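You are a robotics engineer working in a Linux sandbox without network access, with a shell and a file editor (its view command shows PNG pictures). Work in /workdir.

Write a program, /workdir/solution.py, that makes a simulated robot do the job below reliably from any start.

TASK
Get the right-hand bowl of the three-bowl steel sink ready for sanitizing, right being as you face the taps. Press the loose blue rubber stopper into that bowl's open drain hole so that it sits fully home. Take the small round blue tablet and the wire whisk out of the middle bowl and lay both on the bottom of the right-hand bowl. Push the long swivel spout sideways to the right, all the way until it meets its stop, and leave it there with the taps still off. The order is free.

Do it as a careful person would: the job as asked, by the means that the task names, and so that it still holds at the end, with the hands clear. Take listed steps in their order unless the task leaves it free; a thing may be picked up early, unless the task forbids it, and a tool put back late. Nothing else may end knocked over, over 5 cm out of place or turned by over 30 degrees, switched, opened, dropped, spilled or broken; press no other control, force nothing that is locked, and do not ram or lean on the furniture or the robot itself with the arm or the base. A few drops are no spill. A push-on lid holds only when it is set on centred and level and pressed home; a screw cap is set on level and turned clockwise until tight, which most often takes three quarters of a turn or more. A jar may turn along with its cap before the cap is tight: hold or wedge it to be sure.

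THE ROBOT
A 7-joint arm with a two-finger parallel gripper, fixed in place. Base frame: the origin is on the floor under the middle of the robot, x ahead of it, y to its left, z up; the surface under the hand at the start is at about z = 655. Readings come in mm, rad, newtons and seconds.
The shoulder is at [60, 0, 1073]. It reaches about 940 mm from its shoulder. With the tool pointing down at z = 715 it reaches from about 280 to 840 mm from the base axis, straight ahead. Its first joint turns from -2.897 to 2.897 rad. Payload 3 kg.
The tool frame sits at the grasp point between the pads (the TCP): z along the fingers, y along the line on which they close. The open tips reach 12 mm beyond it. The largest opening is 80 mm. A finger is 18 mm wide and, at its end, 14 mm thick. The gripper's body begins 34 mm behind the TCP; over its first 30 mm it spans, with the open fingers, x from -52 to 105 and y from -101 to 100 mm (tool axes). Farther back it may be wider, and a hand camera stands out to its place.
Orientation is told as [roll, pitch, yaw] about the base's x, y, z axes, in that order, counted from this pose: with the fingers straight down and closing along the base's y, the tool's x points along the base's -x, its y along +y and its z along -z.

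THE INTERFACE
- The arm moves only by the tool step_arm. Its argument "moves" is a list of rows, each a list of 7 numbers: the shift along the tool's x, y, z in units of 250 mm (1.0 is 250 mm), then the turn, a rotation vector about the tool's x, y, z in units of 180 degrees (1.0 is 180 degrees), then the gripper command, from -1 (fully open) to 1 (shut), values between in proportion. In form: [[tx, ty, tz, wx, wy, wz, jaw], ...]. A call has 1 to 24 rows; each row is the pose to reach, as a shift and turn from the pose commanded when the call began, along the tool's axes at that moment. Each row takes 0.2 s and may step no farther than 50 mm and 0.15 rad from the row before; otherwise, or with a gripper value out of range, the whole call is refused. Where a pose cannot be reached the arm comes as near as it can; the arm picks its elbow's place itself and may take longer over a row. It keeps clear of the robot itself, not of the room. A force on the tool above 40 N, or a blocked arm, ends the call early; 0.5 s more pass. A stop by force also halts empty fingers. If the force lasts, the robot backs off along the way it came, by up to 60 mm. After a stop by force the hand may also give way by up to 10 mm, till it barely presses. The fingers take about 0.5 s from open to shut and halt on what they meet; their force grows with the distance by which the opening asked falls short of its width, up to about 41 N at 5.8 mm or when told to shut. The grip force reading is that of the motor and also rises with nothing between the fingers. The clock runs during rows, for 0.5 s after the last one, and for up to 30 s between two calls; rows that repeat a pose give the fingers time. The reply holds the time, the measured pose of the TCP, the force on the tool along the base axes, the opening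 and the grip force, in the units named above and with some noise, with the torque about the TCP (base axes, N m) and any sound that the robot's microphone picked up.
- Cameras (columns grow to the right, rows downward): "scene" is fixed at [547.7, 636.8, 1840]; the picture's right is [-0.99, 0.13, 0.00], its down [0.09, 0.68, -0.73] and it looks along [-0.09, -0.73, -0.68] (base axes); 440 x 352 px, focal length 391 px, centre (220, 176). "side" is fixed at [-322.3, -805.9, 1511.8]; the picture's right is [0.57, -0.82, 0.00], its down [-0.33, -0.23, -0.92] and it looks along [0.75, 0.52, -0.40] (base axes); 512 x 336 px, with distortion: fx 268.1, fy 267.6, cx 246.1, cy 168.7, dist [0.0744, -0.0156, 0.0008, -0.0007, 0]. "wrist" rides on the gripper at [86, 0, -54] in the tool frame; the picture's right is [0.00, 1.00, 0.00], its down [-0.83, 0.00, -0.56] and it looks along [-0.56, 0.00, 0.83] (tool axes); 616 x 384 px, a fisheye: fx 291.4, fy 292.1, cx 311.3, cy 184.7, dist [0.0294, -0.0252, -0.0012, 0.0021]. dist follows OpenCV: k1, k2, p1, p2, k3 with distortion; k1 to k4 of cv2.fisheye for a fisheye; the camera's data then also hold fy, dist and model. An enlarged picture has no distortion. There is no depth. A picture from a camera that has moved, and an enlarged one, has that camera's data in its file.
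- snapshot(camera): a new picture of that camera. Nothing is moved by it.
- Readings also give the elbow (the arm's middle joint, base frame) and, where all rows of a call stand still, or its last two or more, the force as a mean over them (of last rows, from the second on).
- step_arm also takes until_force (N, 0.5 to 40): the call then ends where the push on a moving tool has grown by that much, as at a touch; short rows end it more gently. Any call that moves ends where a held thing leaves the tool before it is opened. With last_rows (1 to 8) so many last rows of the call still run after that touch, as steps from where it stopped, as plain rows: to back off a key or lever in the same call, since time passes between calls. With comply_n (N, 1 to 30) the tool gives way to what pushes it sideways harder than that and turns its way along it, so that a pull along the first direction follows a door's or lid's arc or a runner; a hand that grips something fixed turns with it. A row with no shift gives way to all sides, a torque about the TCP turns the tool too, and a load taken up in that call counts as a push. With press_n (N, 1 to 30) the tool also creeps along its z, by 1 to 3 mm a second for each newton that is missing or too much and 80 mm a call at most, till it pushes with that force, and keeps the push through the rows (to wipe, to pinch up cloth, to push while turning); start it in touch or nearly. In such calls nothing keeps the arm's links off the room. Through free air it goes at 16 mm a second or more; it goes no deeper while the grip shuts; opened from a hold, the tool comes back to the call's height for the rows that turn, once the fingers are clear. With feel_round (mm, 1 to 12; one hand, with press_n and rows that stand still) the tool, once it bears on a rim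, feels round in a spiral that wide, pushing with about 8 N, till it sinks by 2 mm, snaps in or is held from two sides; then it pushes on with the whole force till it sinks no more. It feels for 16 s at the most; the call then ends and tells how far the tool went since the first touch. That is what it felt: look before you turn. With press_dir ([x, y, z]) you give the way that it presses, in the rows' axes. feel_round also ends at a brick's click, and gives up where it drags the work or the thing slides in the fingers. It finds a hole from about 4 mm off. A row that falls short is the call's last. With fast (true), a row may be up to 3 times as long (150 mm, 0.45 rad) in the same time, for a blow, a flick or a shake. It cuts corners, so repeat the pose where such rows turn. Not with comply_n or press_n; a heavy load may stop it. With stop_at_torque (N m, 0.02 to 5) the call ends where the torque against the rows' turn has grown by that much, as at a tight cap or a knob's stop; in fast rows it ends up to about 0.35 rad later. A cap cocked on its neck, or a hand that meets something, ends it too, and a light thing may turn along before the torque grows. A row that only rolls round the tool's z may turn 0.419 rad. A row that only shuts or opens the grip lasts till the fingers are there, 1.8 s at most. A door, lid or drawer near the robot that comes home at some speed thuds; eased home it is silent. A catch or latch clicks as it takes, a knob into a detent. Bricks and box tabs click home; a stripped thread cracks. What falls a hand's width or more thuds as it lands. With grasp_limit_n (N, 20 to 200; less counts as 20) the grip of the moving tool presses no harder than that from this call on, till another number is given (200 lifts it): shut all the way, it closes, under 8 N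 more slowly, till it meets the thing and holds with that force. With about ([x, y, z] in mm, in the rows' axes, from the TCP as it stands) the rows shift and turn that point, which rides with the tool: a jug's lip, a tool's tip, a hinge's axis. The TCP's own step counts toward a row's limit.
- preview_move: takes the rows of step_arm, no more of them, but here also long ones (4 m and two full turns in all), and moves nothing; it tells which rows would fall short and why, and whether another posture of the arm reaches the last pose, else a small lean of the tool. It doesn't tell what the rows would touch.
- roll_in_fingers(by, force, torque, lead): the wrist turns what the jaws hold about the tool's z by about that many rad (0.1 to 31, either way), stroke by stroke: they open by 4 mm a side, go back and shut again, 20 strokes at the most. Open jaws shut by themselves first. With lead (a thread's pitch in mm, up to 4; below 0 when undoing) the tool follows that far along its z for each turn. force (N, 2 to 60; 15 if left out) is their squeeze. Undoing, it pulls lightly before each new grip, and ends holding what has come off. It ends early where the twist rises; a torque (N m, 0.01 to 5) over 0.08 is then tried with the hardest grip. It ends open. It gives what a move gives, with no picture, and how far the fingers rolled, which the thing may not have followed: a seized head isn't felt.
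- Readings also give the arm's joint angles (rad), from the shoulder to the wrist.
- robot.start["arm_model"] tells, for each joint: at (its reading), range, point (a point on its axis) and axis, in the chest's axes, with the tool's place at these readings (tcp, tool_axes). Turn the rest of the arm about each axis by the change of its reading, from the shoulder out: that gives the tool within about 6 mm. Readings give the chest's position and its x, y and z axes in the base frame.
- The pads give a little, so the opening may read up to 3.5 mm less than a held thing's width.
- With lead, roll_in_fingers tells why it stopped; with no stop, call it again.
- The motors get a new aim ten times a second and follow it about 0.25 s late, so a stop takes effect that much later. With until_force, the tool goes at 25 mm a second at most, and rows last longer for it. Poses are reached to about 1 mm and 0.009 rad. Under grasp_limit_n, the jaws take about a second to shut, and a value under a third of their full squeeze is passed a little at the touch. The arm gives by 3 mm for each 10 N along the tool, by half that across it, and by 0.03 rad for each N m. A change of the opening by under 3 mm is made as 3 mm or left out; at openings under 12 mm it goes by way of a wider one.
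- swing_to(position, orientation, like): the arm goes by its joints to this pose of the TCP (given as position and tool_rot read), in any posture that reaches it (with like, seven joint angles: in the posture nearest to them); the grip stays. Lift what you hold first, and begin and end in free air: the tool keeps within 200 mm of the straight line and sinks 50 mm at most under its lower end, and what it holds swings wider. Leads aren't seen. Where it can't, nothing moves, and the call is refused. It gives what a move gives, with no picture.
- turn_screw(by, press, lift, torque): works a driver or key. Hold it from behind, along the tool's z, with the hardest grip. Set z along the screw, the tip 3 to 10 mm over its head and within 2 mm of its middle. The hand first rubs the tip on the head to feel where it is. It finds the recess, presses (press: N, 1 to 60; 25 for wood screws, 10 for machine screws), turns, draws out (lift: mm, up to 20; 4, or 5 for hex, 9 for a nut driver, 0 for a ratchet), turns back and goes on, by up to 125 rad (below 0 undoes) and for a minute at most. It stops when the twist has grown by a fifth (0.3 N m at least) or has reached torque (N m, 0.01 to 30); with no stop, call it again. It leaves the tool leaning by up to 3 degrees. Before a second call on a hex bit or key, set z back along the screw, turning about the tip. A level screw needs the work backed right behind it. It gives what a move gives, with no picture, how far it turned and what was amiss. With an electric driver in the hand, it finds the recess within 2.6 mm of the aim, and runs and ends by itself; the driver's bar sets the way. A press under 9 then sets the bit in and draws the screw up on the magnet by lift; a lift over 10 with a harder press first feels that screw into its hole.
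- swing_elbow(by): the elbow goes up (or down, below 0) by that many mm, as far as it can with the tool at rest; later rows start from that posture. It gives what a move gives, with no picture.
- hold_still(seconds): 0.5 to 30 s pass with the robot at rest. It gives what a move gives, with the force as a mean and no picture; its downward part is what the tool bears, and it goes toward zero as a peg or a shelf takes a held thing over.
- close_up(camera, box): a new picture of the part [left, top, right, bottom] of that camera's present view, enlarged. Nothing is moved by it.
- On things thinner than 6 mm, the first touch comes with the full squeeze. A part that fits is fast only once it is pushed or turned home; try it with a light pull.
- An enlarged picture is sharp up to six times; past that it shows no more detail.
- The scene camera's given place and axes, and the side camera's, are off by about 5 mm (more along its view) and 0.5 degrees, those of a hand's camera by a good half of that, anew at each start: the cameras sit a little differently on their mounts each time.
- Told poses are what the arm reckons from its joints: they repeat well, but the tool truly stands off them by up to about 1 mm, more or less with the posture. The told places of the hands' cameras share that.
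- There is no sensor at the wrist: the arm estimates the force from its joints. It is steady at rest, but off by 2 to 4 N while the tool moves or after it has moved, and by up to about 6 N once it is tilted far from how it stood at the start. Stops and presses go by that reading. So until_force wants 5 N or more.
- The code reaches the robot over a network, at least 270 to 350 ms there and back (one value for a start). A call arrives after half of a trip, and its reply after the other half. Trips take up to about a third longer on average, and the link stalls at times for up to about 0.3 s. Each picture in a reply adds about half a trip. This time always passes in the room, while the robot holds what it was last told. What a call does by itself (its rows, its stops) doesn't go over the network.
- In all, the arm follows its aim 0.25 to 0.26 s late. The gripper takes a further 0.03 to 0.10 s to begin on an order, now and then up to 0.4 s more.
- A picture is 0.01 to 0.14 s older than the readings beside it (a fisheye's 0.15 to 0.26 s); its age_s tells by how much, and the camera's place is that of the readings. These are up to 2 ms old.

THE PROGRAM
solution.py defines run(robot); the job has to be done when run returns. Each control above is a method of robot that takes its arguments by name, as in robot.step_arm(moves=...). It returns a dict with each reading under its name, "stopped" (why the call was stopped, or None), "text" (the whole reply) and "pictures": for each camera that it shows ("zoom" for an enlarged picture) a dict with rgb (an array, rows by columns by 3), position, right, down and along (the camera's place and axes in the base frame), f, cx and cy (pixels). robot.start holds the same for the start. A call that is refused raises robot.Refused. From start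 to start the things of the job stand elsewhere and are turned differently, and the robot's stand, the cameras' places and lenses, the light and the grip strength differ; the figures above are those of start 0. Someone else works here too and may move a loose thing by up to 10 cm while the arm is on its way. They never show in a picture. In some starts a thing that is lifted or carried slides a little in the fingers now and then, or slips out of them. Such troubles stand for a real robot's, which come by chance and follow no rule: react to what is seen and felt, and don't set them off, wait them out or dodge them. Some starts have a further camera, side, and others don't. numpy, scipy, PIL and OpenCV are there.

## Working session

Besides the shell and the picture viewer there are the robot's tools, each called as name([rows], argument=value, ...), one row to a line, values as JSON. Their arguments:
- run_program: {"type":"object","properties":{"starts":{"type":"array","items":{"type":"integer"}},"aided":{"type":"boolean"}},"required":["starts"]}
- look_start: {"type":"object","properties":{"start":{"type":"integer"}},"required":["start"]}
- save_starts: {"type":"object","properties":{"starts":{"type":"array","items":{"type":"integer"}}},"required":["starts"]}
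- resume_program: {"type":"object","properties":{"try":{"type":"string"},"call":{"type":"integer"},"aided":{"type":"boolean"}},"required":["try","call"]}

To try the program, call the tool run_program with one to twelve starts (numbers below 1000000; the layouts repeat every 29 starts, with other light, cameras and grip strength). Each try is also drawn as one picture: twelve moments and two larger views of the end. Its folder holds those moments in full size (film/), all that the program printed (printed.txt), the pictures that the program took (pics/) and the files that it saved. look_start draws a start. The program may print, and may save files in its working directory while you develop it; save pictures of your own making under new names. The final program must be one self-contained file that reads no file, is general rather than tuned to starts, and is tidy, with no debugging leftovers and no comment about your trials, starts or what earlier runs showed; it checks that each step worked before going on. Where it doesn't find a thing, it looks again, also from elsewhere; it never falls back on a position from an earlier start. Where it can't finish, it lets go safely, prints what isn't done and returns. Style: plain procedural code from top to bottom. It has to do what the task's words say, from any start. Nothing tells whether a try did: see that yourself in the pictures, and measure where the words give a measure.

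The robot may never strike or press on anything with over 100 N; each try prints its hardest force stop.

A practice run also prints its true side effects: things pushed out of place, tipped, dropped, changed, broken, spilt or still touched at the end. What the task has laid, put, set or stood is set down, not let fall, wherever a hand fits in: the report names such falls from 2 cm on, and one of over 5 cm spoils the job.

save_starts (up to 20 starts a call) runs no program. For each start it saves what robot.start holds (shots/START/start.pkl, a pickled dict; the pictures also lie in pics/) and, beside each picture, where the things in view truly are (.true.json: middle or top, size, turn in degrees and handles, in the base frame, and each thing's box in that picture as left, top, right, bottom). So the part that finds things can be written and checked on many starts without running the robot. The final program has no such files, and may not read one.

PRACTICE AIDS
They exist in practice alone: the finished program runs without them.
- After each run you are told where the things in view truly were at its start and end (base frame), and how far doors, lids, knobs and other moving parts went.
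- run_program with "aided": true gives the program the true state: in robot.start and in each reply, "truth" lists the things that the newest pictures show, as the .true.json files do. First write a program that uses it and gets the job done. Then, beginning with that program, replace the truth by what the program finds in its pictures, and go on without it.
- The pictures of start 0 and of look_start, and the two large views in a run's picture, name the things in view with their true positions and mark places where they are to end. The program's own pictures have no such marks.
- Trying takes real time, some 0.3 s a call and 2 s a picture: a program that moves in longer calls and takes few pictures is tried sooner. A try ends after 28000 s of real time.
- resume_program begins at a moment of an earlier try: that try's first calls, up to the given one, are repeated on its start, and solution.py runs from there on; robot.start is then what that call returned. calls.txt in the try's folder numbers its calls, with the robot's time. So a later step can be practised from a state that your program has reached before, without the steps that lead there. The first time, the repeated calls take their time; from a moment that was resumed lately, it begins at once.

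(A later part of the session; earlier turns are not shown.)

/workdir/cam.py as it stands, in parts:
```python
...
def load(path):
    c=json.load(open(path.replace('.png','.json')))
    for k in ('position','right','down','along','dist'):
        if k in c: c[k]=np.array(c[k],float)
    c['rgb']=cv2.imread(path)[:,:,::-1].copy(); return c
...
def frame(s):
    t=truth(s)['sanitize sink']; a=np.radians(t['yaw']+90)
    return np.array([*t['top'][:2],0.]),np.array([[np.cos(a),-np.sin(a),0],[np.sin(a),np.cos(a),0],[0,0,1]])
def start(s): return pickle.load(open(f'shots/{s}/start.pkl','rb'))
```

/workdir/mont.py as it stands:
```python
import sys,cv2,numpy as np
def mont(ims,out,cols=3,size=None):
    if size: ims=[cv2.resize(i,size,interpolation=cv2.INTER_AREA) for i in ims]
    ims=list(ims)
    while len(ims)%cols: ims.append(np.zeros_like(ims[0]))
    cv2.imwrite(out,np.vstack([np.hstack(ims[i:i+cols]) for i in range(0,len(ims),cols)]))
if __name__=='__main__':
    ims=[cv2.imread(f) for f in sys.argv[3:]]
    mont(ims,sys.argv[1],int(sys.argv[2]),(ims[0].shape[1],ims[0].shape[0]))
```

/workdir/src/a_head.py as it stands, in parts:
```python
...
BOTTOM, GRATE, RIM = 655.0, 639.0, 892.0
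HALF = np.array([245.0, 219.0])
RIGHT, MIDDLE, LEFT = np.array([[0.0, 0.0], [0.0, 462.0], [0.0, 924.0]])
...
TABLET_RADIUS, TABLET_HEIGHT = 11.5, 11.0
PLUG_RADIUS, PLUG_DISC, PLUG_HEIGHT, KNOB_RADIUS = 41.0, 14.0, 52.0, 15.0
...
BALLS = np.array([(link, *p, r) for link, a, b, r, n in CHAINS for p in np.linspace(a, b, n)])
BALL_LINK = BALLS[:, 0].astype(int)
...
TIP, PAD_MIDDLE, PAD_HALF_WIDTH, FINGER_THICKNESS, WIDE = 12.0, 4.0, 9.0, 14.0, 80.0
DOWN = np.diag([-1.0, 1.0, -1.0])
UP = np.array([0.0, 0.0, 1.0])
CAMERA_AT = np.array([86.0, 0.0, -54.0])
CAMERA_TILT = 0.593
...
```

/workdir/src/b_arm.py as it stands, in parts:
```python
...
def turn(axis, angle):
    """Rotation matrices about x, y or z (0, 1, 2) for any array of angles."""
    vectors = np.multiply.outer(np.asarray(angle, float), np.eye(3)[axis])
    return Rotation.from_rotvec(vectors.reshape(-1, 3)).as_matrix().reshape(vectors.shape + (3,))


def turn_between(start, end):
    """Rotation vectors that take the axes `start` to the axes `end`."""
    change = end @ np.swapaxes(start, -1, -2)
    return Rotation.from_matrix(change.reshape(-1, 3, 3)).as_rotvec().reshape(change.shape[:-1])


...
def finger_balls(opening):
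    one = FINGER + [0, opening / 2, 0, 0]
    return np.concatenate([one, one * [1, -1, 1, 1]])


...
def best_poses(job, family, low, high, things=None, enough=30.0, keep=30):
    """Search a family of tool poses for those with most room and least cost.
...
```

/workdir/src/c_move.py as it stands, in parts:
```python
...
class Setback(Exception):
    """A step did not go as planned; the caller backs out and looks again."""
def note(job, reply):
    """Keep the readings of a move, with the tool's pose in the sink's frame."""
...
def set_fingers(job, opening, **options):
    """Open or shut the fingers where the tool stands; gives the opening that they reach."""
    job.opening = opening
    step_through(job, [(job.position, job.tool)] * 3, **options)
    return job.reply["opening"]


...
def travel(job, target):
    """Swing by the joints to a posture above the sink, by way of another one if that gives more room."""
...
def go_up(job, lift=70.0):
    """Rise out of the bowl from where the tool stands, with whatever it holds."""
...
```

View /workdir/v/allw.png

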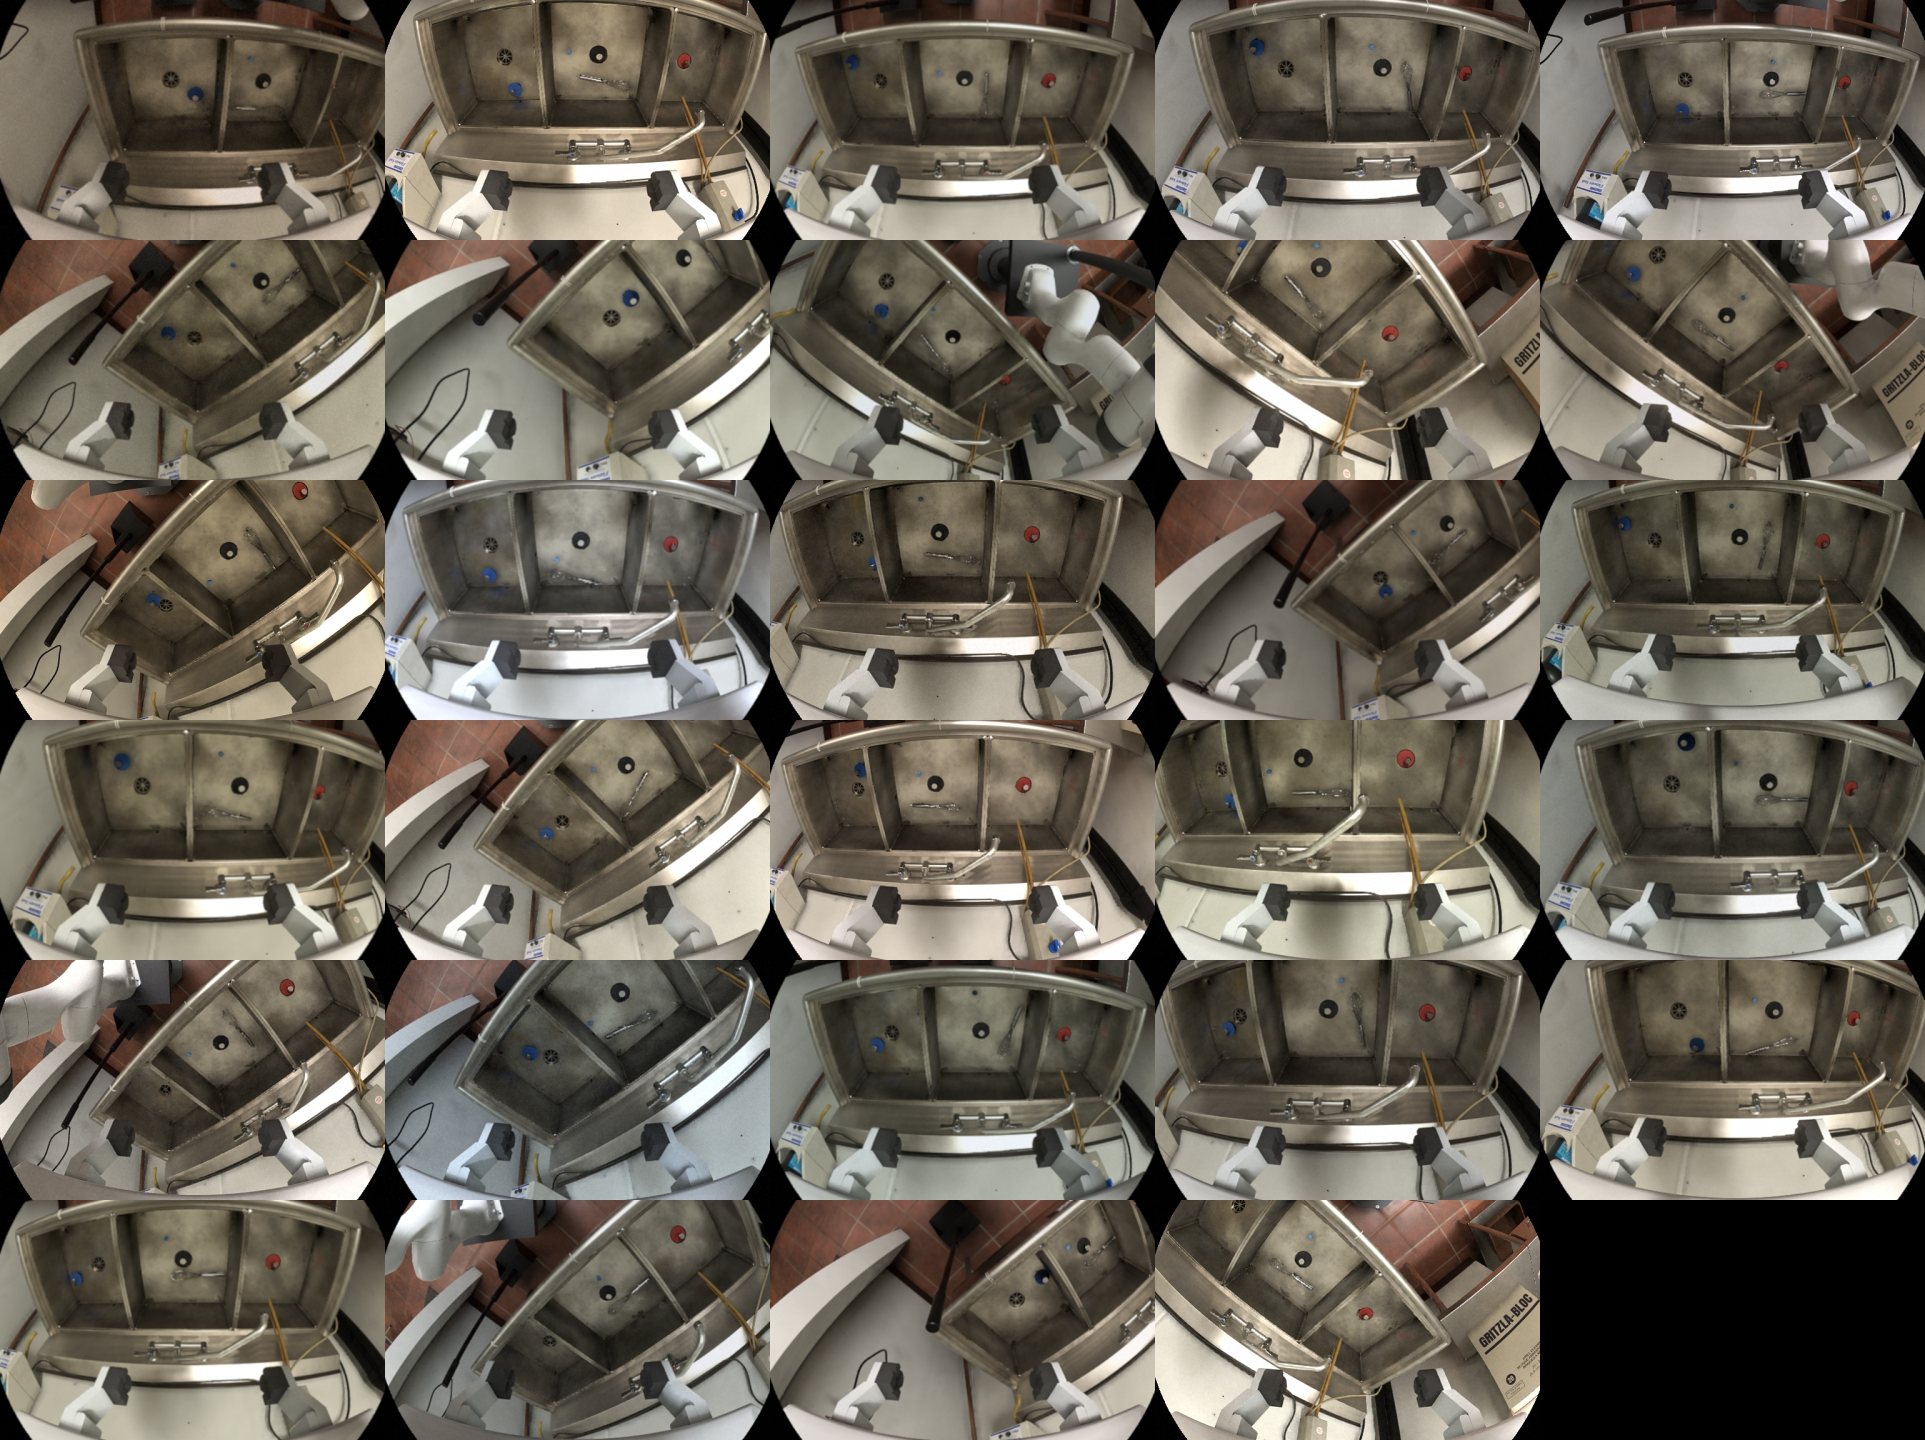

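View /workdir/v/alls.png

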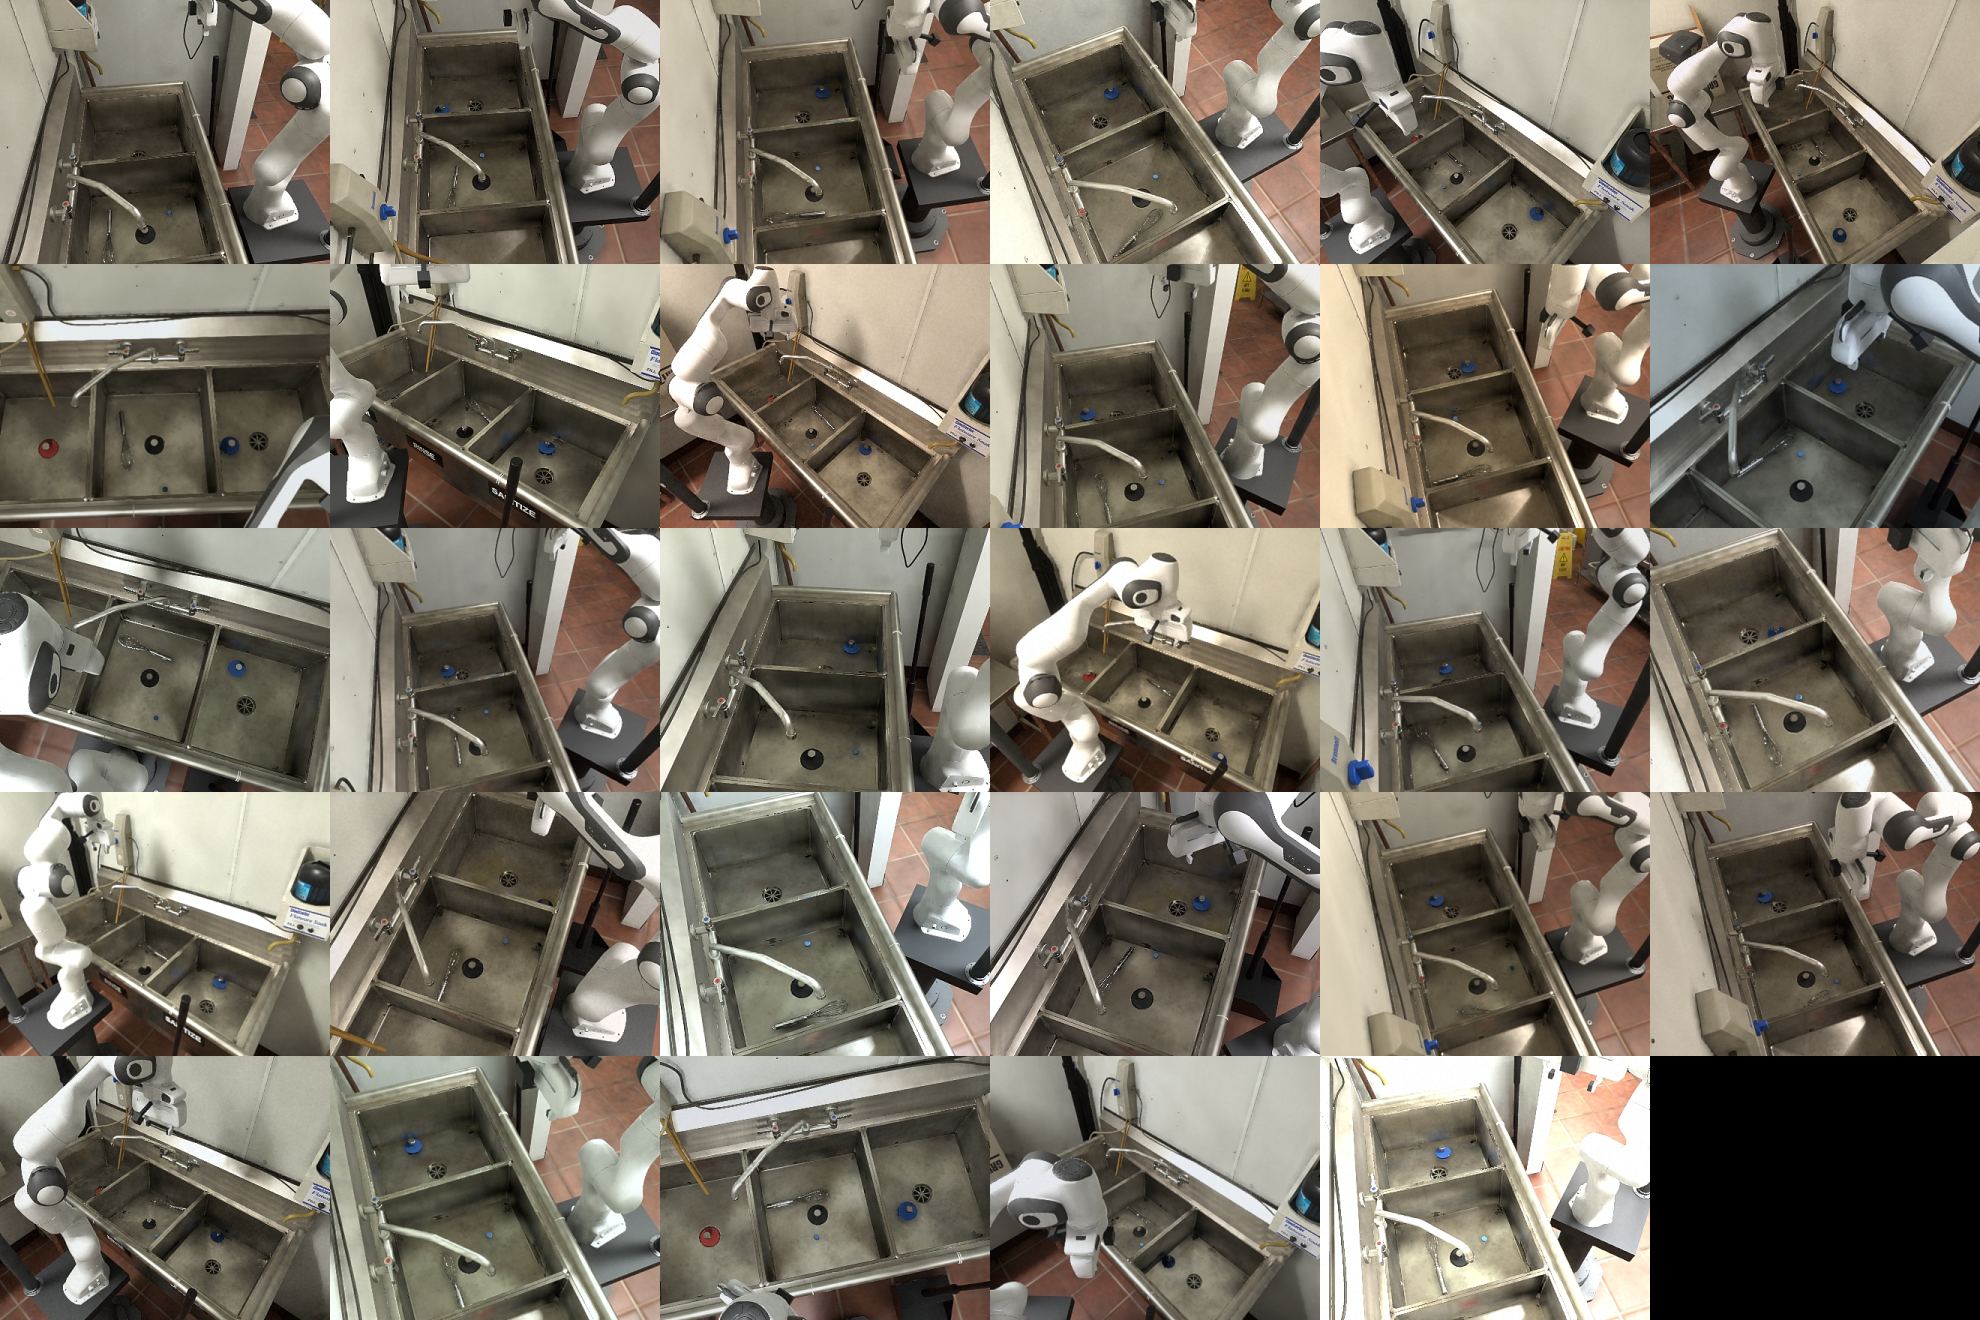

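```bash
cd /workdir && cat > src/d_see.py <<'E'


# ---------------------------------------------------------------- cameras

def in_sink_frame(job, picture):
    """A picture with its camera's place and axes in the sink's frame, a hand camera's set right by its mount."""
    axes = np.stack([picture["right"], picture["down"], picture["along"]], 1)
    place = np.array(picture["position"], float)
    if "hand" in picture:
        place = place + axes @ job.mount[:3]
        axes = axes @ Rotation.from_rotvec(job.mount[3:] / 1000).as_matrix()
    return dict(picture, place=(place - job.origin) @ job.axes, axes=job.axes.T @ axes)


def with_hand(job, picture):
    """A hand camera's picture, with balls for the parts of the hand that it shows (base frame)."""
    balls = np.concatenate([finger_balls(job.reply["opening"]), BALLS[BALL_LINK == 7, 1:][5:10]])
    centres = (job.position + balls[:, :3] @ job.tool.T) @ job.axes.T + job.origin
    return dict(picture, hand=np.c_[centres, balls[:, 3] + 4])


def project(view, points):
    """Pixels of points; those that the lens does not see fall far outside the picture."""
    x, y, z = np.moveaxis((points - view["place"]) @ view["axes"], -1, 0)
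    k = view.get("dist", np.zeros(5))
    if view.get("model") == "fisheye":
        radius = np.hypot(x, y) + 1e-9
        angle = np.arctan2(radius, z)
        scale = angle * np.polyval([k[3], k[2], k[1], k[0], 1], angle ** 2) / radius
        a, b, seen = x * scale, y * scale, angle < 1.0
    else:
        a, b = x / np.maximum(z, 1), y / np.maximum(z, 1)
        square = a * a + b * b
        scale, seen = np.polyval([k[4], k[1], k[0], 1], square), (z > 1) & (square < 2.2)
        a, b = (a * scale + 2 * k[2] * a * b + k[3] * (square + 2 * a * a),
                b * scale + k[2] * (square + 2 * b * b) + 2 * k[3] * a * b)
    pixels = np.stack([view["f"] * a + view["cx"], view.get("fy", view["f"]) * b + view["cy"]], -1)
    return np.where(seen[..., None], pixels, -1e4)


def sample(job, picture, points):
    """The logarithm of a picture's colours at a grid of points; NaN where they are out of sight."""
    view = in_sink_frame(job, picture)
    pixels = project(view, points).astype(np.float32)
    seen = ((pixels >= 1) & (pixels <= np.array(view["rgb"].shape[1::-1]) - 2)).all(-1)
    rays = points - view["place"]
    rays /= np.linalg.norm(rays, axis=-1, keepdims=True)
    for *centre, radius in view.get("hand", []):
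        towards = (centre - job.origin) @ job.axes - view["place"]
        seen &= rays @ towards < np.sqrt(towards @ towards - radius ** 2)
    colours = cv2.GaussianBlur(np.log(view["rgb"].astype(np.float32) + 12), (0, 0), 0.7)
    return np.where(seen[..., None], cv2.remap(colours, pixels, None, cv2.INTER_LINEAR), np.nan)


def level_grid(centre, half, height, step):
    """Points on a level patch, `step` apart: u grows with the column and v with the row."""
    u, v = (c + np.arange(-h, h + step / 2, step) for c, h in zip(centre, np.broadcast_to(half, 2)))
    return np.stack([*np.meshgrid(u, v), np.full((len(v), len(u)), height)], -1)


def enlarge(job, centre, half):
    """An enlarged picture from the hand camera of a patch of a bowl's bottom."""
    lens = job.robot.start["pictures"]["wrist"]
    axes = job.tool @ turn(1, -CAMERA_TILT) @ turn(2, np.pi / 2)
    view = dict(lens, place=job.position + job.tool @ CAMERA_AT, axes=axes)
    pixels = project(view, level_grid(centre, half, BOTTOM, 10.0).reshape(-1, 3))
    pixels = np.clip(pixels[pixels[:, 0] > -1e3], [110, 0], np.array(lens["rgb"].shape[1::-1]) - [110, 25])
    if len(pixels) == 0 or np.ptp(pixels, axis=0).min() < 10:
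        raise Setback("the place is out of the camera's view")
    box = [int(x) for x in (*pixels.min(0), *pixels.max(0))]
    return with_hand(job, job.robot.close_up(camera="wrist", box=box)["pictures"]["zoom"])


def camera_poses(job, target, low, high, yaw=None):
    """Postures from which the hand camera looks down at `target` from a place between low and high."""
    def family(n):
        aim = target - n[:, :3]
        lean = np.cross(-UP, aim / np.linalg.norm(aim, axis=1, keepdims=True))
        axes = Rotation.from_rotvec(lean).as_matrix() @ turn(2, n[:, 3]) @ turn(1, CAMERA_TILT - 0.13) @ DOWN
        cost = np.linalg.norm(n[:, :3] - (np.array(low) + high) / 2, axis=1) / 10 + 3 * np.abs(np.sin(2 * n[:, 3]))
        if yaw is not None:
            cost = cost + 20 * (1 - np.cos(n[:, 3] - yaw))
        return n[:, :3] - axes @ CAMERA_AT, axes, finger_balls(WIDE), cost
    return best_poses(job, family, [*low, -4], [*high, 4], enough=40)


def go_look(job, target, low, high, yaw=None):
    """Take the hand camera to look at `target`, and note the yaw that it looks with."""
    go_up(job)
    poses = camera_poses(job, target, low, high, yaw)
    best = np.argmax(np.minimum(poses.room, 40) - poses.cost - 2 * np.abs(poses.q - job.q).max(1))
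    if poses.room[best] < 10:
        raise Setback("no place to look from")
    travel(job, poses.q[best])
    set_fingers(job, WIDE)
    job.yaw = poses.numbers[best, 3]


def survey(job, bowl, yaw=None):
    """A picture of the whole bottom of a bowl from above."""
    go_look(job, np.array([*bowl, BOTTOM]), [-130, bowl[1] - 70, 1110], [50, bowl[1] + 70, 1210], yaw)
    return enlarge(job, bowl, HALF)
E
cat > src/e_find.py <<'E'


# ---------------------------------------------------------------- finding the sink

def heading(angle):
    return np.stack([np.cos(angle), np.sin(angle)], -1)


def shifted(layer, offset):
    """The layer as read `offset` cells away from each cell."""
    matrix = np.array([[1, 0, offset[0]], [0, 1, offset[1]]], float)
    return cv2.warpAffine(layer, matrix, layer.shape[1::-1], flags=cv2.INTER_LINEAR | cv2.WARP_INVERSE_MAP,
                          borderValue=(np.nan,) * 4)


def steps(layer, pairs, scale):
    """For each pair of offsets and each cell: how much higher the layer is at the first, from -1 to 1."""
    return np.array([np.tanh(np.nan_to_num(shifted(layer, a) - shifted(layer, b)) / scale) for a, b in pairs])


def ring(first, second, count=24):
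    """Pairs of offsets at two distances, all round."""
    return heading(np.arange(count) * 2 * np.pi / count)[:, None] * np.array([[first], [second]])


def place_sink(job, pictures):
    """Lay the row of three dark drains, the left one red, over the pictures; gives how well it fits."""
    step = 6.0
    job.origin, job.axes = np.zeros(3), np.eye(3)
    grid = level_grid([400, 0], [1000, 1400], BOTTOM, step)
    plain, red = np.zeros((2,) + grid.shape[:2], np.float32)
    for picture in pictures:
        r, g, b = cv2.split(cv2.GaussianBlur(sample(job, picture, grid), (0, 0), 0.8))
        round_and_dark = np.quantile(steps(np.maximum(g, b), ring(57 / step, 30 / step, 16), 0.4), 0.25, axis=0)
        reddish = np.clip(2 * steps(r - g, ring(28 / step, 57 / step, 16), 0.4).mean(0), 0, 1)
        spread = cv2.dilate(np.maximum(round_and_dark, 0) * [1 - reddish, reddish][0], np.ones((3, 3)))
        plain += spread
        red += cv2.dilate(np.maximum(round_and_dark, 0) * reddish, np.ones((3, 3)))
    plain, red = (np.sqrt(cv2.GaussianBlur(layer, (0, 0), 1.0)) for layer in (plain, red))
    fits = []
    for yaw in np.radians(np.arange(-180, 180, 1.0)):
        pitch = MIDDLE[1] * heading(yaw + np.pi / 2)
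        right, left = np.nan_to_num([shifted(plain, -pitch / step), shifted(red, pitch / step)])
        in_front = (grid[..., :2] - job.shoulder[:2]) @ heading(yaw) > 330
        score = plain * (right + left) * in_front
        cell = np.unravel_index(np.argmax(score), score.shape)
        fits.append([score[cell], *(grid[cell][:2] - pitch), yaw])
    fits = np.array(fits)
    best = fits[np.argmax(fits[:, 0])]
    rival = fits[np.linalg.norm(fits[:, 1:3] - best[1:3], axis=1) > 60, 0].max()
    job.origin, job.axes = np.array([*best[1:3], 0]), turn(2, best[3])
    return best[0], rival
E
cat > devlib.py <<'E'
import pickle,numpy as np,cam
G={}
for f in ('a_head','b_arm','c_move','d_see','e_find'):
    exec(compile(open(f'/workdir/src/{f}.py').read(),f'/workdir/src/{f}.py','exec'),G)
globals().update({k:v for k,v in G.items() if not k.startswith('__')})
def startjob(s):
    st=cam.start(s)
    job=SimpleNamespace(origin=np.zeros(3),axes=np.eye(3),shoulder=np.array([60.,0,1073]),limits=np.array(st['arm_model']['range']),random=np.random.default_rng(0),spout=[np.radians(47)],mount=np.zeros(6))
    note(job,st)
    pics={k:(with_hand(job,p) if k=='wrist' else p) for k,p in st['pictures'].items()}
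    return job,pics
E
cat > t_sink.py <<'E'
from devlib import *
import time
for s in range(29):
    O,F=cam.frame(s); out=[]
    for use in (('wrist','scene','side'),('wrist','scene'),('wrist',)):
        job,pics=startjob(s); t=time.time()
        b,r=place_sink(job,[pics[k] for k in use])
        out.append('%.2f/%.2f err %3.0f mm %5.1f deg'%(b,r,np.linalg.norm(job.origin-O),np.degrees(turn_between(F,job.axes)[2])))
    print(s,' | '.join(out),round(time.time()-t,1))
E
python3 t_sink.py
```

```text
0 1.69/0.89 err   4 mm   0.0 deg | 1.45/0.81 err  13 mm   0.0 deg | 0.94/0.53 err  10 mm   0.0 deg 1.0
1 4.35/1.20 err  10 mm   0.0 deg | 2.79/0.88 err   7 mm   0.0 deg | 1.71/0.51 err   8 mm   0.0 deg 0.9
2 4.50/1.81 err   2 mm   0.0 deg | 2.73/1.01 err   2 mm   0.0 deg | 1.77/0.67 err   6 mm   0.0 deg 1.1
3 3.81/1.19 err   4 mm   0.0 deg | 2.21/0.71 err   8 mm   0.0 deg | 1.68/0.52 err   9 mm   0.0 deg 0.9
4 4.77/1.46 err   4 mm   0.0 deg | 3.10/1.13 err   4 mm   0.0 deg | 1.68/0.67 err   8 mm   0.0 deg 1.0
5 4.02/1.30 err  13 mm   0.0 deg | 1.79/1.01 err   7 mm   0.0 deg | 0.91/0.60 err   9 mm  -1.0 deg 1.1
6 4.59/1.29 err  12 mm   0.0 deg | 3.03/0.94 err  10 mm   0.0 deg | 0.96/0.52 err   4 mm  -1.0 deg 1.3
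7 4.59/1.67 err   9 mm  -0.0 deg | 2.81/1.19 err   5 mm  -0.0 deg | 1.69/0.48 err   2 mm  -0.0 deg 1.3
8 3.63/1.46 err   8 mm  -0.0 deg | 2.46/1.13 err  14 mm  -0.0 deg | 0.85/0.65 err   9 mm   1.0 deg 1.2
9 2.58/0.99 err  13 mm   1.0 deg | 2.30/0.97 err   6 mm  -0.0 deg | 1.63/0.71 err   4 mm  -0.0 deg 1.1
10 3.69/1.50 err   9 mm  -1.0 deg | 2.10/1.04 err  12 mm  -1.0 deg | 1.36/0.74 err   3 mm  -1.0 deg 1.0
11 4.18/1.37 err   8 mm   0.0 deg | 2.80/1.06 err  10 mm   0.0 deg | 1.70/0.61 err   8 mm   0.0 deg 1.0
12 3.78/1.27 err   7 mm   0.0 deg | 3.10/0.70 err   7 mm   0.0 deg | 1.78/0.67 err   7 mm   0.0 deg 1.0
13 3.02/0.94 err   6 mm   0.0 deg | 1.07/0.90 err   6 mm  -1.0 deg | 0.88/0.63 err  21 mm  -1.0 deg 1.1
14 4.22/1.15 err  10 mm   0.0 deg | 2.45/0.86 err  10 mm   0.0 deg | 1.74/0.63 err  10 mm   0.0 deg 1.1
15 4.95/1.75 err   2 mm   0.0 deg | 3.30/1.40 err   6 mm   0.0 deg | 1.67/0.49 err   8 mm   0.0 deg 1.1
16 3.63/1.51 err   9 mm   0.0 deg | 1.28/0.90 err   9 mm  -1.0 deg | 0.91/0.64 err  10 mm  -1.0 deg 1.1
17 4.34/1.27 err  10 mm   0.0 deg | 2.95/1.05 err   4 mm   0.0 deg | 1.81/0.73 err   4 mm   0.0 deg 1.1
18 4.11/1.56 err   6 mm   0.0 deg | 2.91/1.28 err   2 mm   0.0 deg | 1.69/0.57 err   7 mm   0.0 deg 1.1
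19 4.25/1.52 err   6 mm   1.0 deg | 2.80/1.07 err   8 mm   1.0 deg | 1.68/0.60 err  10 mm   0.0 deg 1.0
20 3.93/1.22 err  17 mm   0.0 deg | 2.85/1.00 err  17 mm   0.0 deg | 1.81/0.77 err  17 mm   0.0 deg 1.1
21 3.70/1.40 err  14 mm  -1.0 deg | 1.64/1.14 err  20 mm  -1.0 deg | 0.89/0.80 err   8 mm   0.0 deg 1.1
22 3.08/0.88 err  11 mm   0.0 deg | 2.75/0.88 err  11 mm   0.0 deg | 1.71/0.60 err  11 mm   0.0 deg 1.1
23 3.64/1.35 err  11 mm   0.0 deg | 2.43/0.98 err  11 mm   0.0 deg | 1.69/0.51 err  11 mm   0.0 deg 1.0
24 4.20/1.97 err   9 mm   0.0 deg | 2.86/1.28 err  15 mm   0.0 deg | 1.76/0.55 err   4 mm   0.0 deg 1.0
25 3.71/1.05 err  10 mm   0.0 deg | 2.74/0.83 err  12 mm   0.0 deg | 1.75/0.75 err   4 mm   0.0 deg 1.1
26 5.19/1.62 err   3 mm   0.0 deg | 3.55/1.16 err   9 mm   0.0 deg | 1.80/0.91 err   8 mm   0.0 deg 1.1
27 4.03/1.40 err   2 mm   0.0 deg | 1.80/1.21 err   4 mm   0.0 deg | 0.90/0.84 err   2 mm  -1.0 deg 1.2
28 3.65/1.52 err   6 mm  -0.0 deg | 2.02/0.88 err  24 mm   1.0 deg | 0.93/0.76 err   5 mm  -0.0 deg 1.1
```

```bash
cd /workdir && python3 - <<'E'
import re
s=open('src/e_find.py').read()
i=s.index('def place_sink')
s=s[:i]+'''def grain(layer, smooth):
    """The way that the layer's edges run, as complex numbers at twice the angle of their normals."""
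    slope = np.nan_to_num((shifted(layer, (1, 0)) - shifted(layer, (-1, 0))) + 1j * (shifted(layer, (0, 1)) - shifted(layer, (0, -1))))
    field = slope ** 2 / (np.abs(slope) ** 2 + 0.1 ** 2)
    return cv2.GaussianBlur(field.real, (0, 0), smooth) + 1j * cv2.GaussianBlur(field.imag, (0, 0), smooth)


def place_sink(job, pictures):
    """Lay the sink's rims and its three dark drains, the left one red, over the pictures; True if one fit stands out."""
    step = 6.0
    job.origin, job.axes = np.zeros(3), np.eye(3)
    grid = level_grid([400, 0], [1000, 1400], BOTTOM, step)
    plain, red, edges = 0, 0, 0
    for picture in pictures:
        r, g, b = cv2.split(cv2.GaussianBlur(sample(job, picture, grid), (0, 0), 0.8))
        dark = np.quantile(steps(np.maximum(g, b), ring(57 / step, 30 / step, 16), 0.4), 0.25, axis=0).clip(0)
        reddish = np.clip(2 * steps(r - g, ring(28 / step, 57 / step, 16), 0.4).mean(0), 0, 1)
        plain, red = plain + dark * (1 - reddish), red + dark * reddish
        edges = edges + grain(sample(job, picture, grid + (RIM - BOTTOM) * UP).mean(-1), 2.0)
    plain, red = (np.sqrt(cv2.GaussianBlur(layer, (0, 0), 1.5)) for layer in (plain, red))
    across = np.array([[u, v] for v in (-231, 231, 693, 1155) for u in np.linspace(-200, 200, 9)])
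    along = np.array([[u, v] for u in (-260, 260) for v in np.linspace(-150, 1075, 18)])
    fits = []
    for yaw in np.radians(np.arange(-180, 180, 0.5)):
        pitch = MIDDLE[1] * heading(yaw + np.pi / 2)
        right, left = np.nan_to_num([shifted(plain, -pitch / step), shifted(red, pitch / step)])
        drains = plain * (right + left) * ((grid[..., :2] - job.shoulder[:2]) @ heading(yaw) > 330)
        origin = grid[np.unravel_index(np.argmax(drains), drains.shape)][:2] - pitch
        rims = 1.0
        for points, sign in ((along, 1), (across, -1)):
            cells = np.round((origin + points @ turn(2, yaw)[:2, :2].T - grid[0, 0, :2]) / step).astype(int)
            column, row = np.clip(cells, 0, np.array(edges.shape[::-1]) - 1).T
            rims *= max(0, sign * (edges[row, column] * np.exp(-2j * yaw)).real.mean())
        fits.append([drains.max() * rims, *origin, yaw])
    fits = np.array(fits)
    best = fits[np.argmax(fits[:, 0])]
    rival = fits[np.linalg.norm(fits[:, 1:3] - best[1:3], axis=1) > 60, 0].max()
    job.origin, job.axes = np.array([*best[1:3], 0]), turn(2, best[3])
    return best[0], rival
'''
open('src/e_find.py','w').write(s)
E
sed -i 's/%.2f\/%.2f/%.3f\/%.3f/' t_sink.py; python3 t_sink.py
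```

```text
0 1.190/0.012 err   6 mm   0.5 deg | 0.419/0.000 err  10 mm   0.0 deg | 0.141/0.001 err  10 mm   0.0 deg 2.8
1 5.033/0.594 err  10 mm   0.0 deg | 1.200/0.099 err   7 mm   0.0 deg | 0.255/0.018 err   2 mm   0.0 deg 2.4
2 4.981/0.642 err   6 mm   0.0 deg | 1.301/0.154 err   3 mm   0.5 deg | 0.291/0.001 err  10 mm  -0.5 deg 2.2
3 4.399/0.009 err   4 mm   0.0 deg | 1.083/0.004 err   9 mm   0.0 deg | 0.309/0.001 err   9 mm   0.0 deg 2.2
4 8.015/0.007 err   3 mm   0.0 deg | 2.038/0.001 err   3 mm   0.0 deg | 0.322/0.032 err   3 mm   0.0 deg 2.2
5 4.427/0.010 err  11 mm   0.5 deg | 0.724/0.016 err   7 mm   0.0 deg | 0.057/0.001 err   7 mm   1.0 deg 2.2
6 3.271/0.005 err   8 mm   0.5 deg | 0.689/0.058 err  14 mm   0.5 deg | 0.041/0.000 err   4 mm   0.0 deg 2.3
7 5.034/0.432 err   9 mm  -0.0 deg | 1.353/0.129 err  14 mm  -0.5 deg | 0.230/0.008 err   2 mm   0.5 deg 2.1
8 4.729/0.051 err   5 mm   0.5 deg | 1.215/0.190 err   8 mm  -0.0 deg | 0.064/0.020 err   2 mm   0.5 deg 2.3
9 1.739/0.110 err   9 mm   0.5 deg | 0.621/0.081 err   2 mm   0.5 deg | 0.152/0.019 err   4 mm  -0.0 deg 2.0
10 3.039/0.008 err   5 mm  -0.5 deg | 0.517/0.000 err  12 mm  -1.5 deg | 0.068/0.000 err  11 mm  -1.5 deg 2.1
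11 4.033/0.500 err   5 mm   0.5 deg | 0.939/0.075 err  10 mm   0.5 deg | 0.254/0.001 err   2 mm   0.0 deg 2.3
12 3.838/0.461 err   6 mm   0.0 deg | 1.836/0.003 err   6 mm   0.0 deg | 0.266/0.020 err   6 mm   0.0 deg 2.2
13 2.176/0.000 err   6 mm   0.0 deg | 0.205/0.004 err  15 mm   0.0 deg | 0.052/0.000 err  15 mm   0.0 deg 2.2
14 4.223/0.427 err  10 mm   0.0 deg | 0.893/0.089 err  10 mm   0.0 deg | 0.239/0.022 err  10 mm   0.0 deg 2.4
15 6.649/0.812 err   2 mm   0.0 deg | 1.831/0.215 err  12 mm  -1.0 deg | 0.259/0.016 err   8 mm   0.0 deg 2.5
16 3.323/0.416 err   6 mm  -0.5 deg | 0.297/0.000 err  12 mm  -1.5 deg | 0.060/0.000 err   6 mm  -0.5 deg 2.2
17 5.728/0.583 err   4 mm   0.0 deg | 1.658/0.210 err   3 mm   0.0 deg | 0.371/0.043 err   3 mm   0.0 deg 2.2
18 4.586/0.578 err   2 mm   0.0 deg | 1.172/0.163 err   2 mm   0.0 deg | 0.098/0.008 err   4 mm   0.0 deg 2.3
19 3.829/0.532 err   6 mm   1.0 deg | 1.017/0.082 err  10 mm   0.5 deg | 0.210/0.018 err   2 mm   0.0 deg 2.3
20 3.246/0.004 err  12 mm   0.0 deg | 0.707/0.137 err  17 mm  -0.5 deg | 0.130/0.034 err  10 mm   0.0 deg 2.3
21 2.140/0.012 err  11 mm  -0.5 deg | 0.365/0.004 err  17 mm  -0.5 deg | 0.051/0.003 err  11 mm  -0.5 deg 2.4
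22 3.426/0.100 err   6 mm   0.0 deg | 1.553/0.005 err   6 mm   0.0 deg | 0.327/0.030 err   6 mm   0.0 deg 2.4
23 3.050/0.247 err   6 mm   0.0 deg | 0.760/0.082 err   6 mm   0.0 deg | 0.160/0.013 err   6 mm   0.0 deg 2.3
24 3.714/1.209 err   4 mm   0.0 deg | 1.092/0.293 err  21 mm  -0.5 deg | 0.178/0.014 err   4 mm   0.0 deg 2.0
25 4.224/0.304 err   2 mm   0.0 deg | 1.253/0.235 err   4 mm   0.0 deg | 0.342/0.037 err   4 mm   0.0 deg 2.5
26 5.762/0.722 err   6 mm   0.5 deg | 1.084/0.181 err  10 mm   0.0 deg | 0.137/0.038 err   3 mm   1.0 deg 2.6
27 3.905/0.005 err   3 mm   0.5 deg | 0.480/0.002 err   3 mm  -0.5 deg | 0.042/0.000 err   3 mm   1.0 deg 2.7
28 3.443/0.629 err   5 mm  -0.0 deg | 0.509/0.169 err  15 mm   0.5 deg | 0.082/0.025 err   6 mm  -0.5 deg 2.5
```

```bash
cd /workdir && python3 - <<'E'
s=open('src/e_find.py').read()
s=s.replace('''    rival = fits[np.linalg.norm(fits[:, 1:3] - best[1:3], axis=1) > 60, 0].max()
''','''    rival = fits[np.linalg.norm(fits[:, 1:3] - best[1:3], axis=1) > 150, 0].max()
''')
s+='''

def summit(grid, score):
    """Where a score is highest, to a fraction of a cell, and how high it is there."""
    score = cv2.GaussianBlur(score.astype(np.float32), (0, 0), 1.0)
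    top = grid[np.unravel_index(np.argmax(score), score.shape)]
    weight = (score - 0.85 * score.max()).clip(1e-9) * (np.linalg.norm(grid - top, axis=-1) < 4)
    return np.average(grid.reshape(-1, 3), 0, weight.ravel()), score.max()


def find_drain(job, picture, bowl):
    """The middle of the open grate in the right-hand bowl, or of the black stopper's hole; None if not seen."""
    if bowl is RIGHT:
        grid = level_grid(bowl, 80, GRATE, 0.5)
        pairs = [np.array([[r, 0], [r, side]]) @ turn(2, k * np.pi / 4)[:2, :2] / 0.5
                 for k in range(8) for r in (17, 23, 29) for side in (-4, 4)]
    else:
        grid = level_grid(bowl, 90, BOTTOM, 0.5)
        pairs = np.concatenate([ring(46.5 / 0.5, 42.5 / 0.5, 32), ring(52 / 0.5, 35 / 0.5, 16)])
    point, score = summit(grid, steps(sample(job, picture, grid).mean(-1), pairs, 0.6).mean(0))
    job.score = score
    return point if score > 0.45 else None


def fit_sink(job, picture, bowl):
    """Add a sighting of a bowl's drain, and fit the sink's place and the hand camera's mount to all sightings."""
    point = find_drain(job, picture, bowl)
    if point is None:
        return False
    view = in_sink_frame(job, picture)
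    job.sightings.append((picture, np.array([*bowl, point[2]]), project(view, point),
                          np.linalg.norm(point - view["place"]) / view["f"]))
    origin, axes = job.origin, job.axes

    def misses(n):
        job.origin, job.axes, job.mount = origin + [*n[:2], 0], axes @ turn(2, n[2] / 1000), n[3:]
        seen = [(project(in_sink_frame(job, p), true) - pixel) * scale for p, true, pixel, scale in job.sightings]
        return np.concatenate([np.ravel(seen) / 0.5, n[:3] / 50, job.mount / [2, 2, 2, 3.5, 3.5, 3.5]])

    misses(least_squares(misses, np.r_[0, 0, 0, job.mount], diff_step=None).x)
    return True


# ---------------------------------------------------------------- finding the loose things

def on_bottom(grid, bowl, margin):
    return (np.abs(grid[..., :2] - bowl) < HALF - margin).all(-1)


def find_disc(job, picture, bowl, radius, height):
    """The middle of a blue disc whose top lies at that height; None if there is none."""
    grid = level_grid(bowl, HALF + 10, height, 1.0)
    colours = sample(job, picture, grid)
    blue = colours[..., 2] - colours[..., 0]
    rough = steps(blue, ring(radius - 3.5, radius + 3.5), 0.3)
    rough = (rough.mean(0) + np.quantile(rough, 0.3, axis=0)) / 2
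    point, score = summit(grid, rough * on_bottom(grid, bowl, radius - 8))
    job.score = score
    if score < 0.45:
        return None
    grid = level_grid(point[:2], radius + 10, height, 0.5)
    colours = sample(job, picture, grid)
    fine = np.linalg.norm(steps(colours, ring(2 * radius - 2, 2 * radius + 2, 32), 0.4), axis=-1).mean(0)
    point = summit(grid, fine * (np.linalg.norm(grid - point, axis=-1) < 6))[0]
    return SimpleNamespace(centre=point[:2], angle=0.0)


def find_whisk(job, picture, bowl):
    """The whisk's middle and the way from its handle to its wires, by the fine detail that it shows."""
    grid = level_grid(bowl, HALF + 10, BOTTOM + 18, 1.0)
    light = sample(job, picture, grid).mean(-1)
    detail = np.abs(cv2.GaussianBlur(light, (0, 0), 0.6) - cv2.GaussianBlur(light, (0, 0), 1.8))
    return grid, light, detail
'''
open('src/e_find.py','w').write(s)
E
cat >> devlib.py <<'E'
def load_old(path):
    out=[]
    for p in pickle.load(open(path,'rb')):
        v=p['view']; pic=dict(v['source']); h=v['hand']
        pic['hand']=np.c_[h[:,:3]@p['axes'].T+p['origin'],h[:,3]]
        out.append(dict(picture=pic,truth=p['truth'],origin=p['origin'],axes=p['axes'],centre=p['centre'],half=p['half']))
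    return out
NAMES={'plug':'sink stopper','tablet':'sanitizer tablet','whisk':'whisk'}
def tr(truth,O,F,name):
    for t in truth:
        if t['name']==NAMES[name]:
            c=(np.array(t['centre'])-O)@F
            if name=='plug' and c[1]>300: continue
            return SimpleNamespace(centre=c[:2],z=c[2],tilt=t['tilt'],angle=np.radians(t['yaw'])-np.arctan2(F[1,0],F[0,0]) if name=='whisk' else 0.0)
E
cat > t_fine.py <<'E'
from devlib import *
from mont import mont
import time
P=load_old('runs/007_start4/pics.pkl')
O,F=P[0]['origin'],P[0]['axes']
job=SimpleNamespace(origin=O+[8,-9,0],axes=F@turn(2,0.015),mount=np.zeros(6),sightings=[])
for i,b in ((0,RIGHT),(1,MIDDLE),(2,RIGHT),(3,MIDDLE),(5,RIGHT),(6,RIGHT),(7,MIDDLE),(10,MIDDLE)):
    t=time.time(); pt=find_drain(job,P[i]['picture'],b)
    print(i,(pt[:2]-b).round(1),fit_sink(job,P[i]['picture'],b),round(job.score,2),(job.origin-O).round(1),np.degrees(turn_between(F,job.axes)[2]).round(2),job.mount.round(1),round(time.time()-t,1))
ims=[]
for i,p in enumerate(P):
    b=RIGHT if p['centre'][1]<231 else MIDDLE
    for n,r,h in (('plug',PLUG_RADIUS,BOTTOM+PLUG_DISC),('tablet',TABLET_RADIUS,BOTTOM+TABLET_HEIGHT)):
        t0=time.time(); d=find_disc(job,p['picture'],b,r,h); t=tr(p['truth'],job.origin,job.axes,n)
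        print(i,n,round(job.score,2),None if d is None else (d.centre-t.centre).round(1),round(time.time()-t0,1))
    if i in (1,7,8,9,10,12):
        g,l,d=find_whisk(job,p['picture'],b)
        ims+= [np.clip(np.nan_to_num(np.exp(l)),0,255).astype(np.uint8),np.clip(np.nan_to_num(d)*1500,0,255).astype(np.uint8)]
mont(ims,'v/a.png',4)
E
python3 t_fine.py
```

```text
0 [-2.3  7.1] True 0.93 [ 5.6 -2.   0. ] 0.86 [-0.  0.  0. -0. -0. -0.] 0.2
1 [6.9 0. ] True 0.9 [ 5.7 -1.9  0. ] 0.0 [-0.  0.  0. -0.  0.  0.] 0.2
2 [-10.5  -2.2] True 0.93 [ 0.5 -2.4  0. ] -0.01 [-0.3 -2.7 -0.2  4.5 -0.4 -1. ] 0.2
3 [-1.8 -0.3] True 0.88 [ 0.2 -2.4  0. ] 0.02 [-0.3 -2.9 -0.5  4.8 -0.8  1.9] 0.2
5 [-0.2 -0.3] True 0.94 [ 0.1 -2.5  0. ] 0.01 [-0.3 -2.9 -0.5  4.8 -0.8  2. ] 0.2
6 [-0.3  1.2] True 0.95 [ 0.  -2.2  0. ] -0.01 [ 0.9 -2.8 -0.6  5.1 -2.6  2.1] 0.2
7 [-0.2  0.4] True 0.89 [ 0.  -2.2  0. ] 0.0 [ 1.1 -2.7 -0.6  5.2 -3.   1.9] 0.2
10 [0.3 0.4] True 0.91 [ 0.  -2.1  0. ] -0.01 [ 1.5 -2.6 -0.6  5.4 -3.6  2.1] 0.2
0 plug 1.0 [-1.6 -1.8] 0.3
0 tablet 0.6 [ 296.  -533.2] 0.2
1 plug 0.39 None 0.2
1 tablet 0.98 [ 0.5 -1.9] 0.2
2 plug 0.11 None 0.1
2 tablet 0.1 None 0.2
3 plug 0.47 [-183.4  494.6] 0.2
3 tablet 0.25 None 0.1
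4 plug 0.89 [-2.9  0.4] 0.2
4 tablet 0.39 None 0.2
5 plug 1.0 [-1.4 -1.9] 0.3
5 tablet 0.6 [ 295.9 -532.1] 0.2
6 plug 1.0 [-1.4 -1.4] 0.3
6 tablet 0.53 [ 295.1 -530.8] 0.2
7 plug 0.4 None 0.2
7 tablet 0.99 [ 0.3 -1.9] 0.2
8 plug 0.07 None 0.1
8 tablet 0.17 None 0.2
9 plug 1.0 [-0.8 -1.6] 0.3
9 tablet 0.54 [ 295.8 -531.4] 0.2
10 plug 0.4 None 0.2
10 tablet 0.99 [ 0.5 -2. ] 0.2
11 plug 0.08 None 0.1
11 tablet 0.93 [0.9 0.2] 0.2
12 plug 1.0 [-1.8 -1.4] 0.3
12 tablet 0.99 [-0.3 -1.5] 0.2
```

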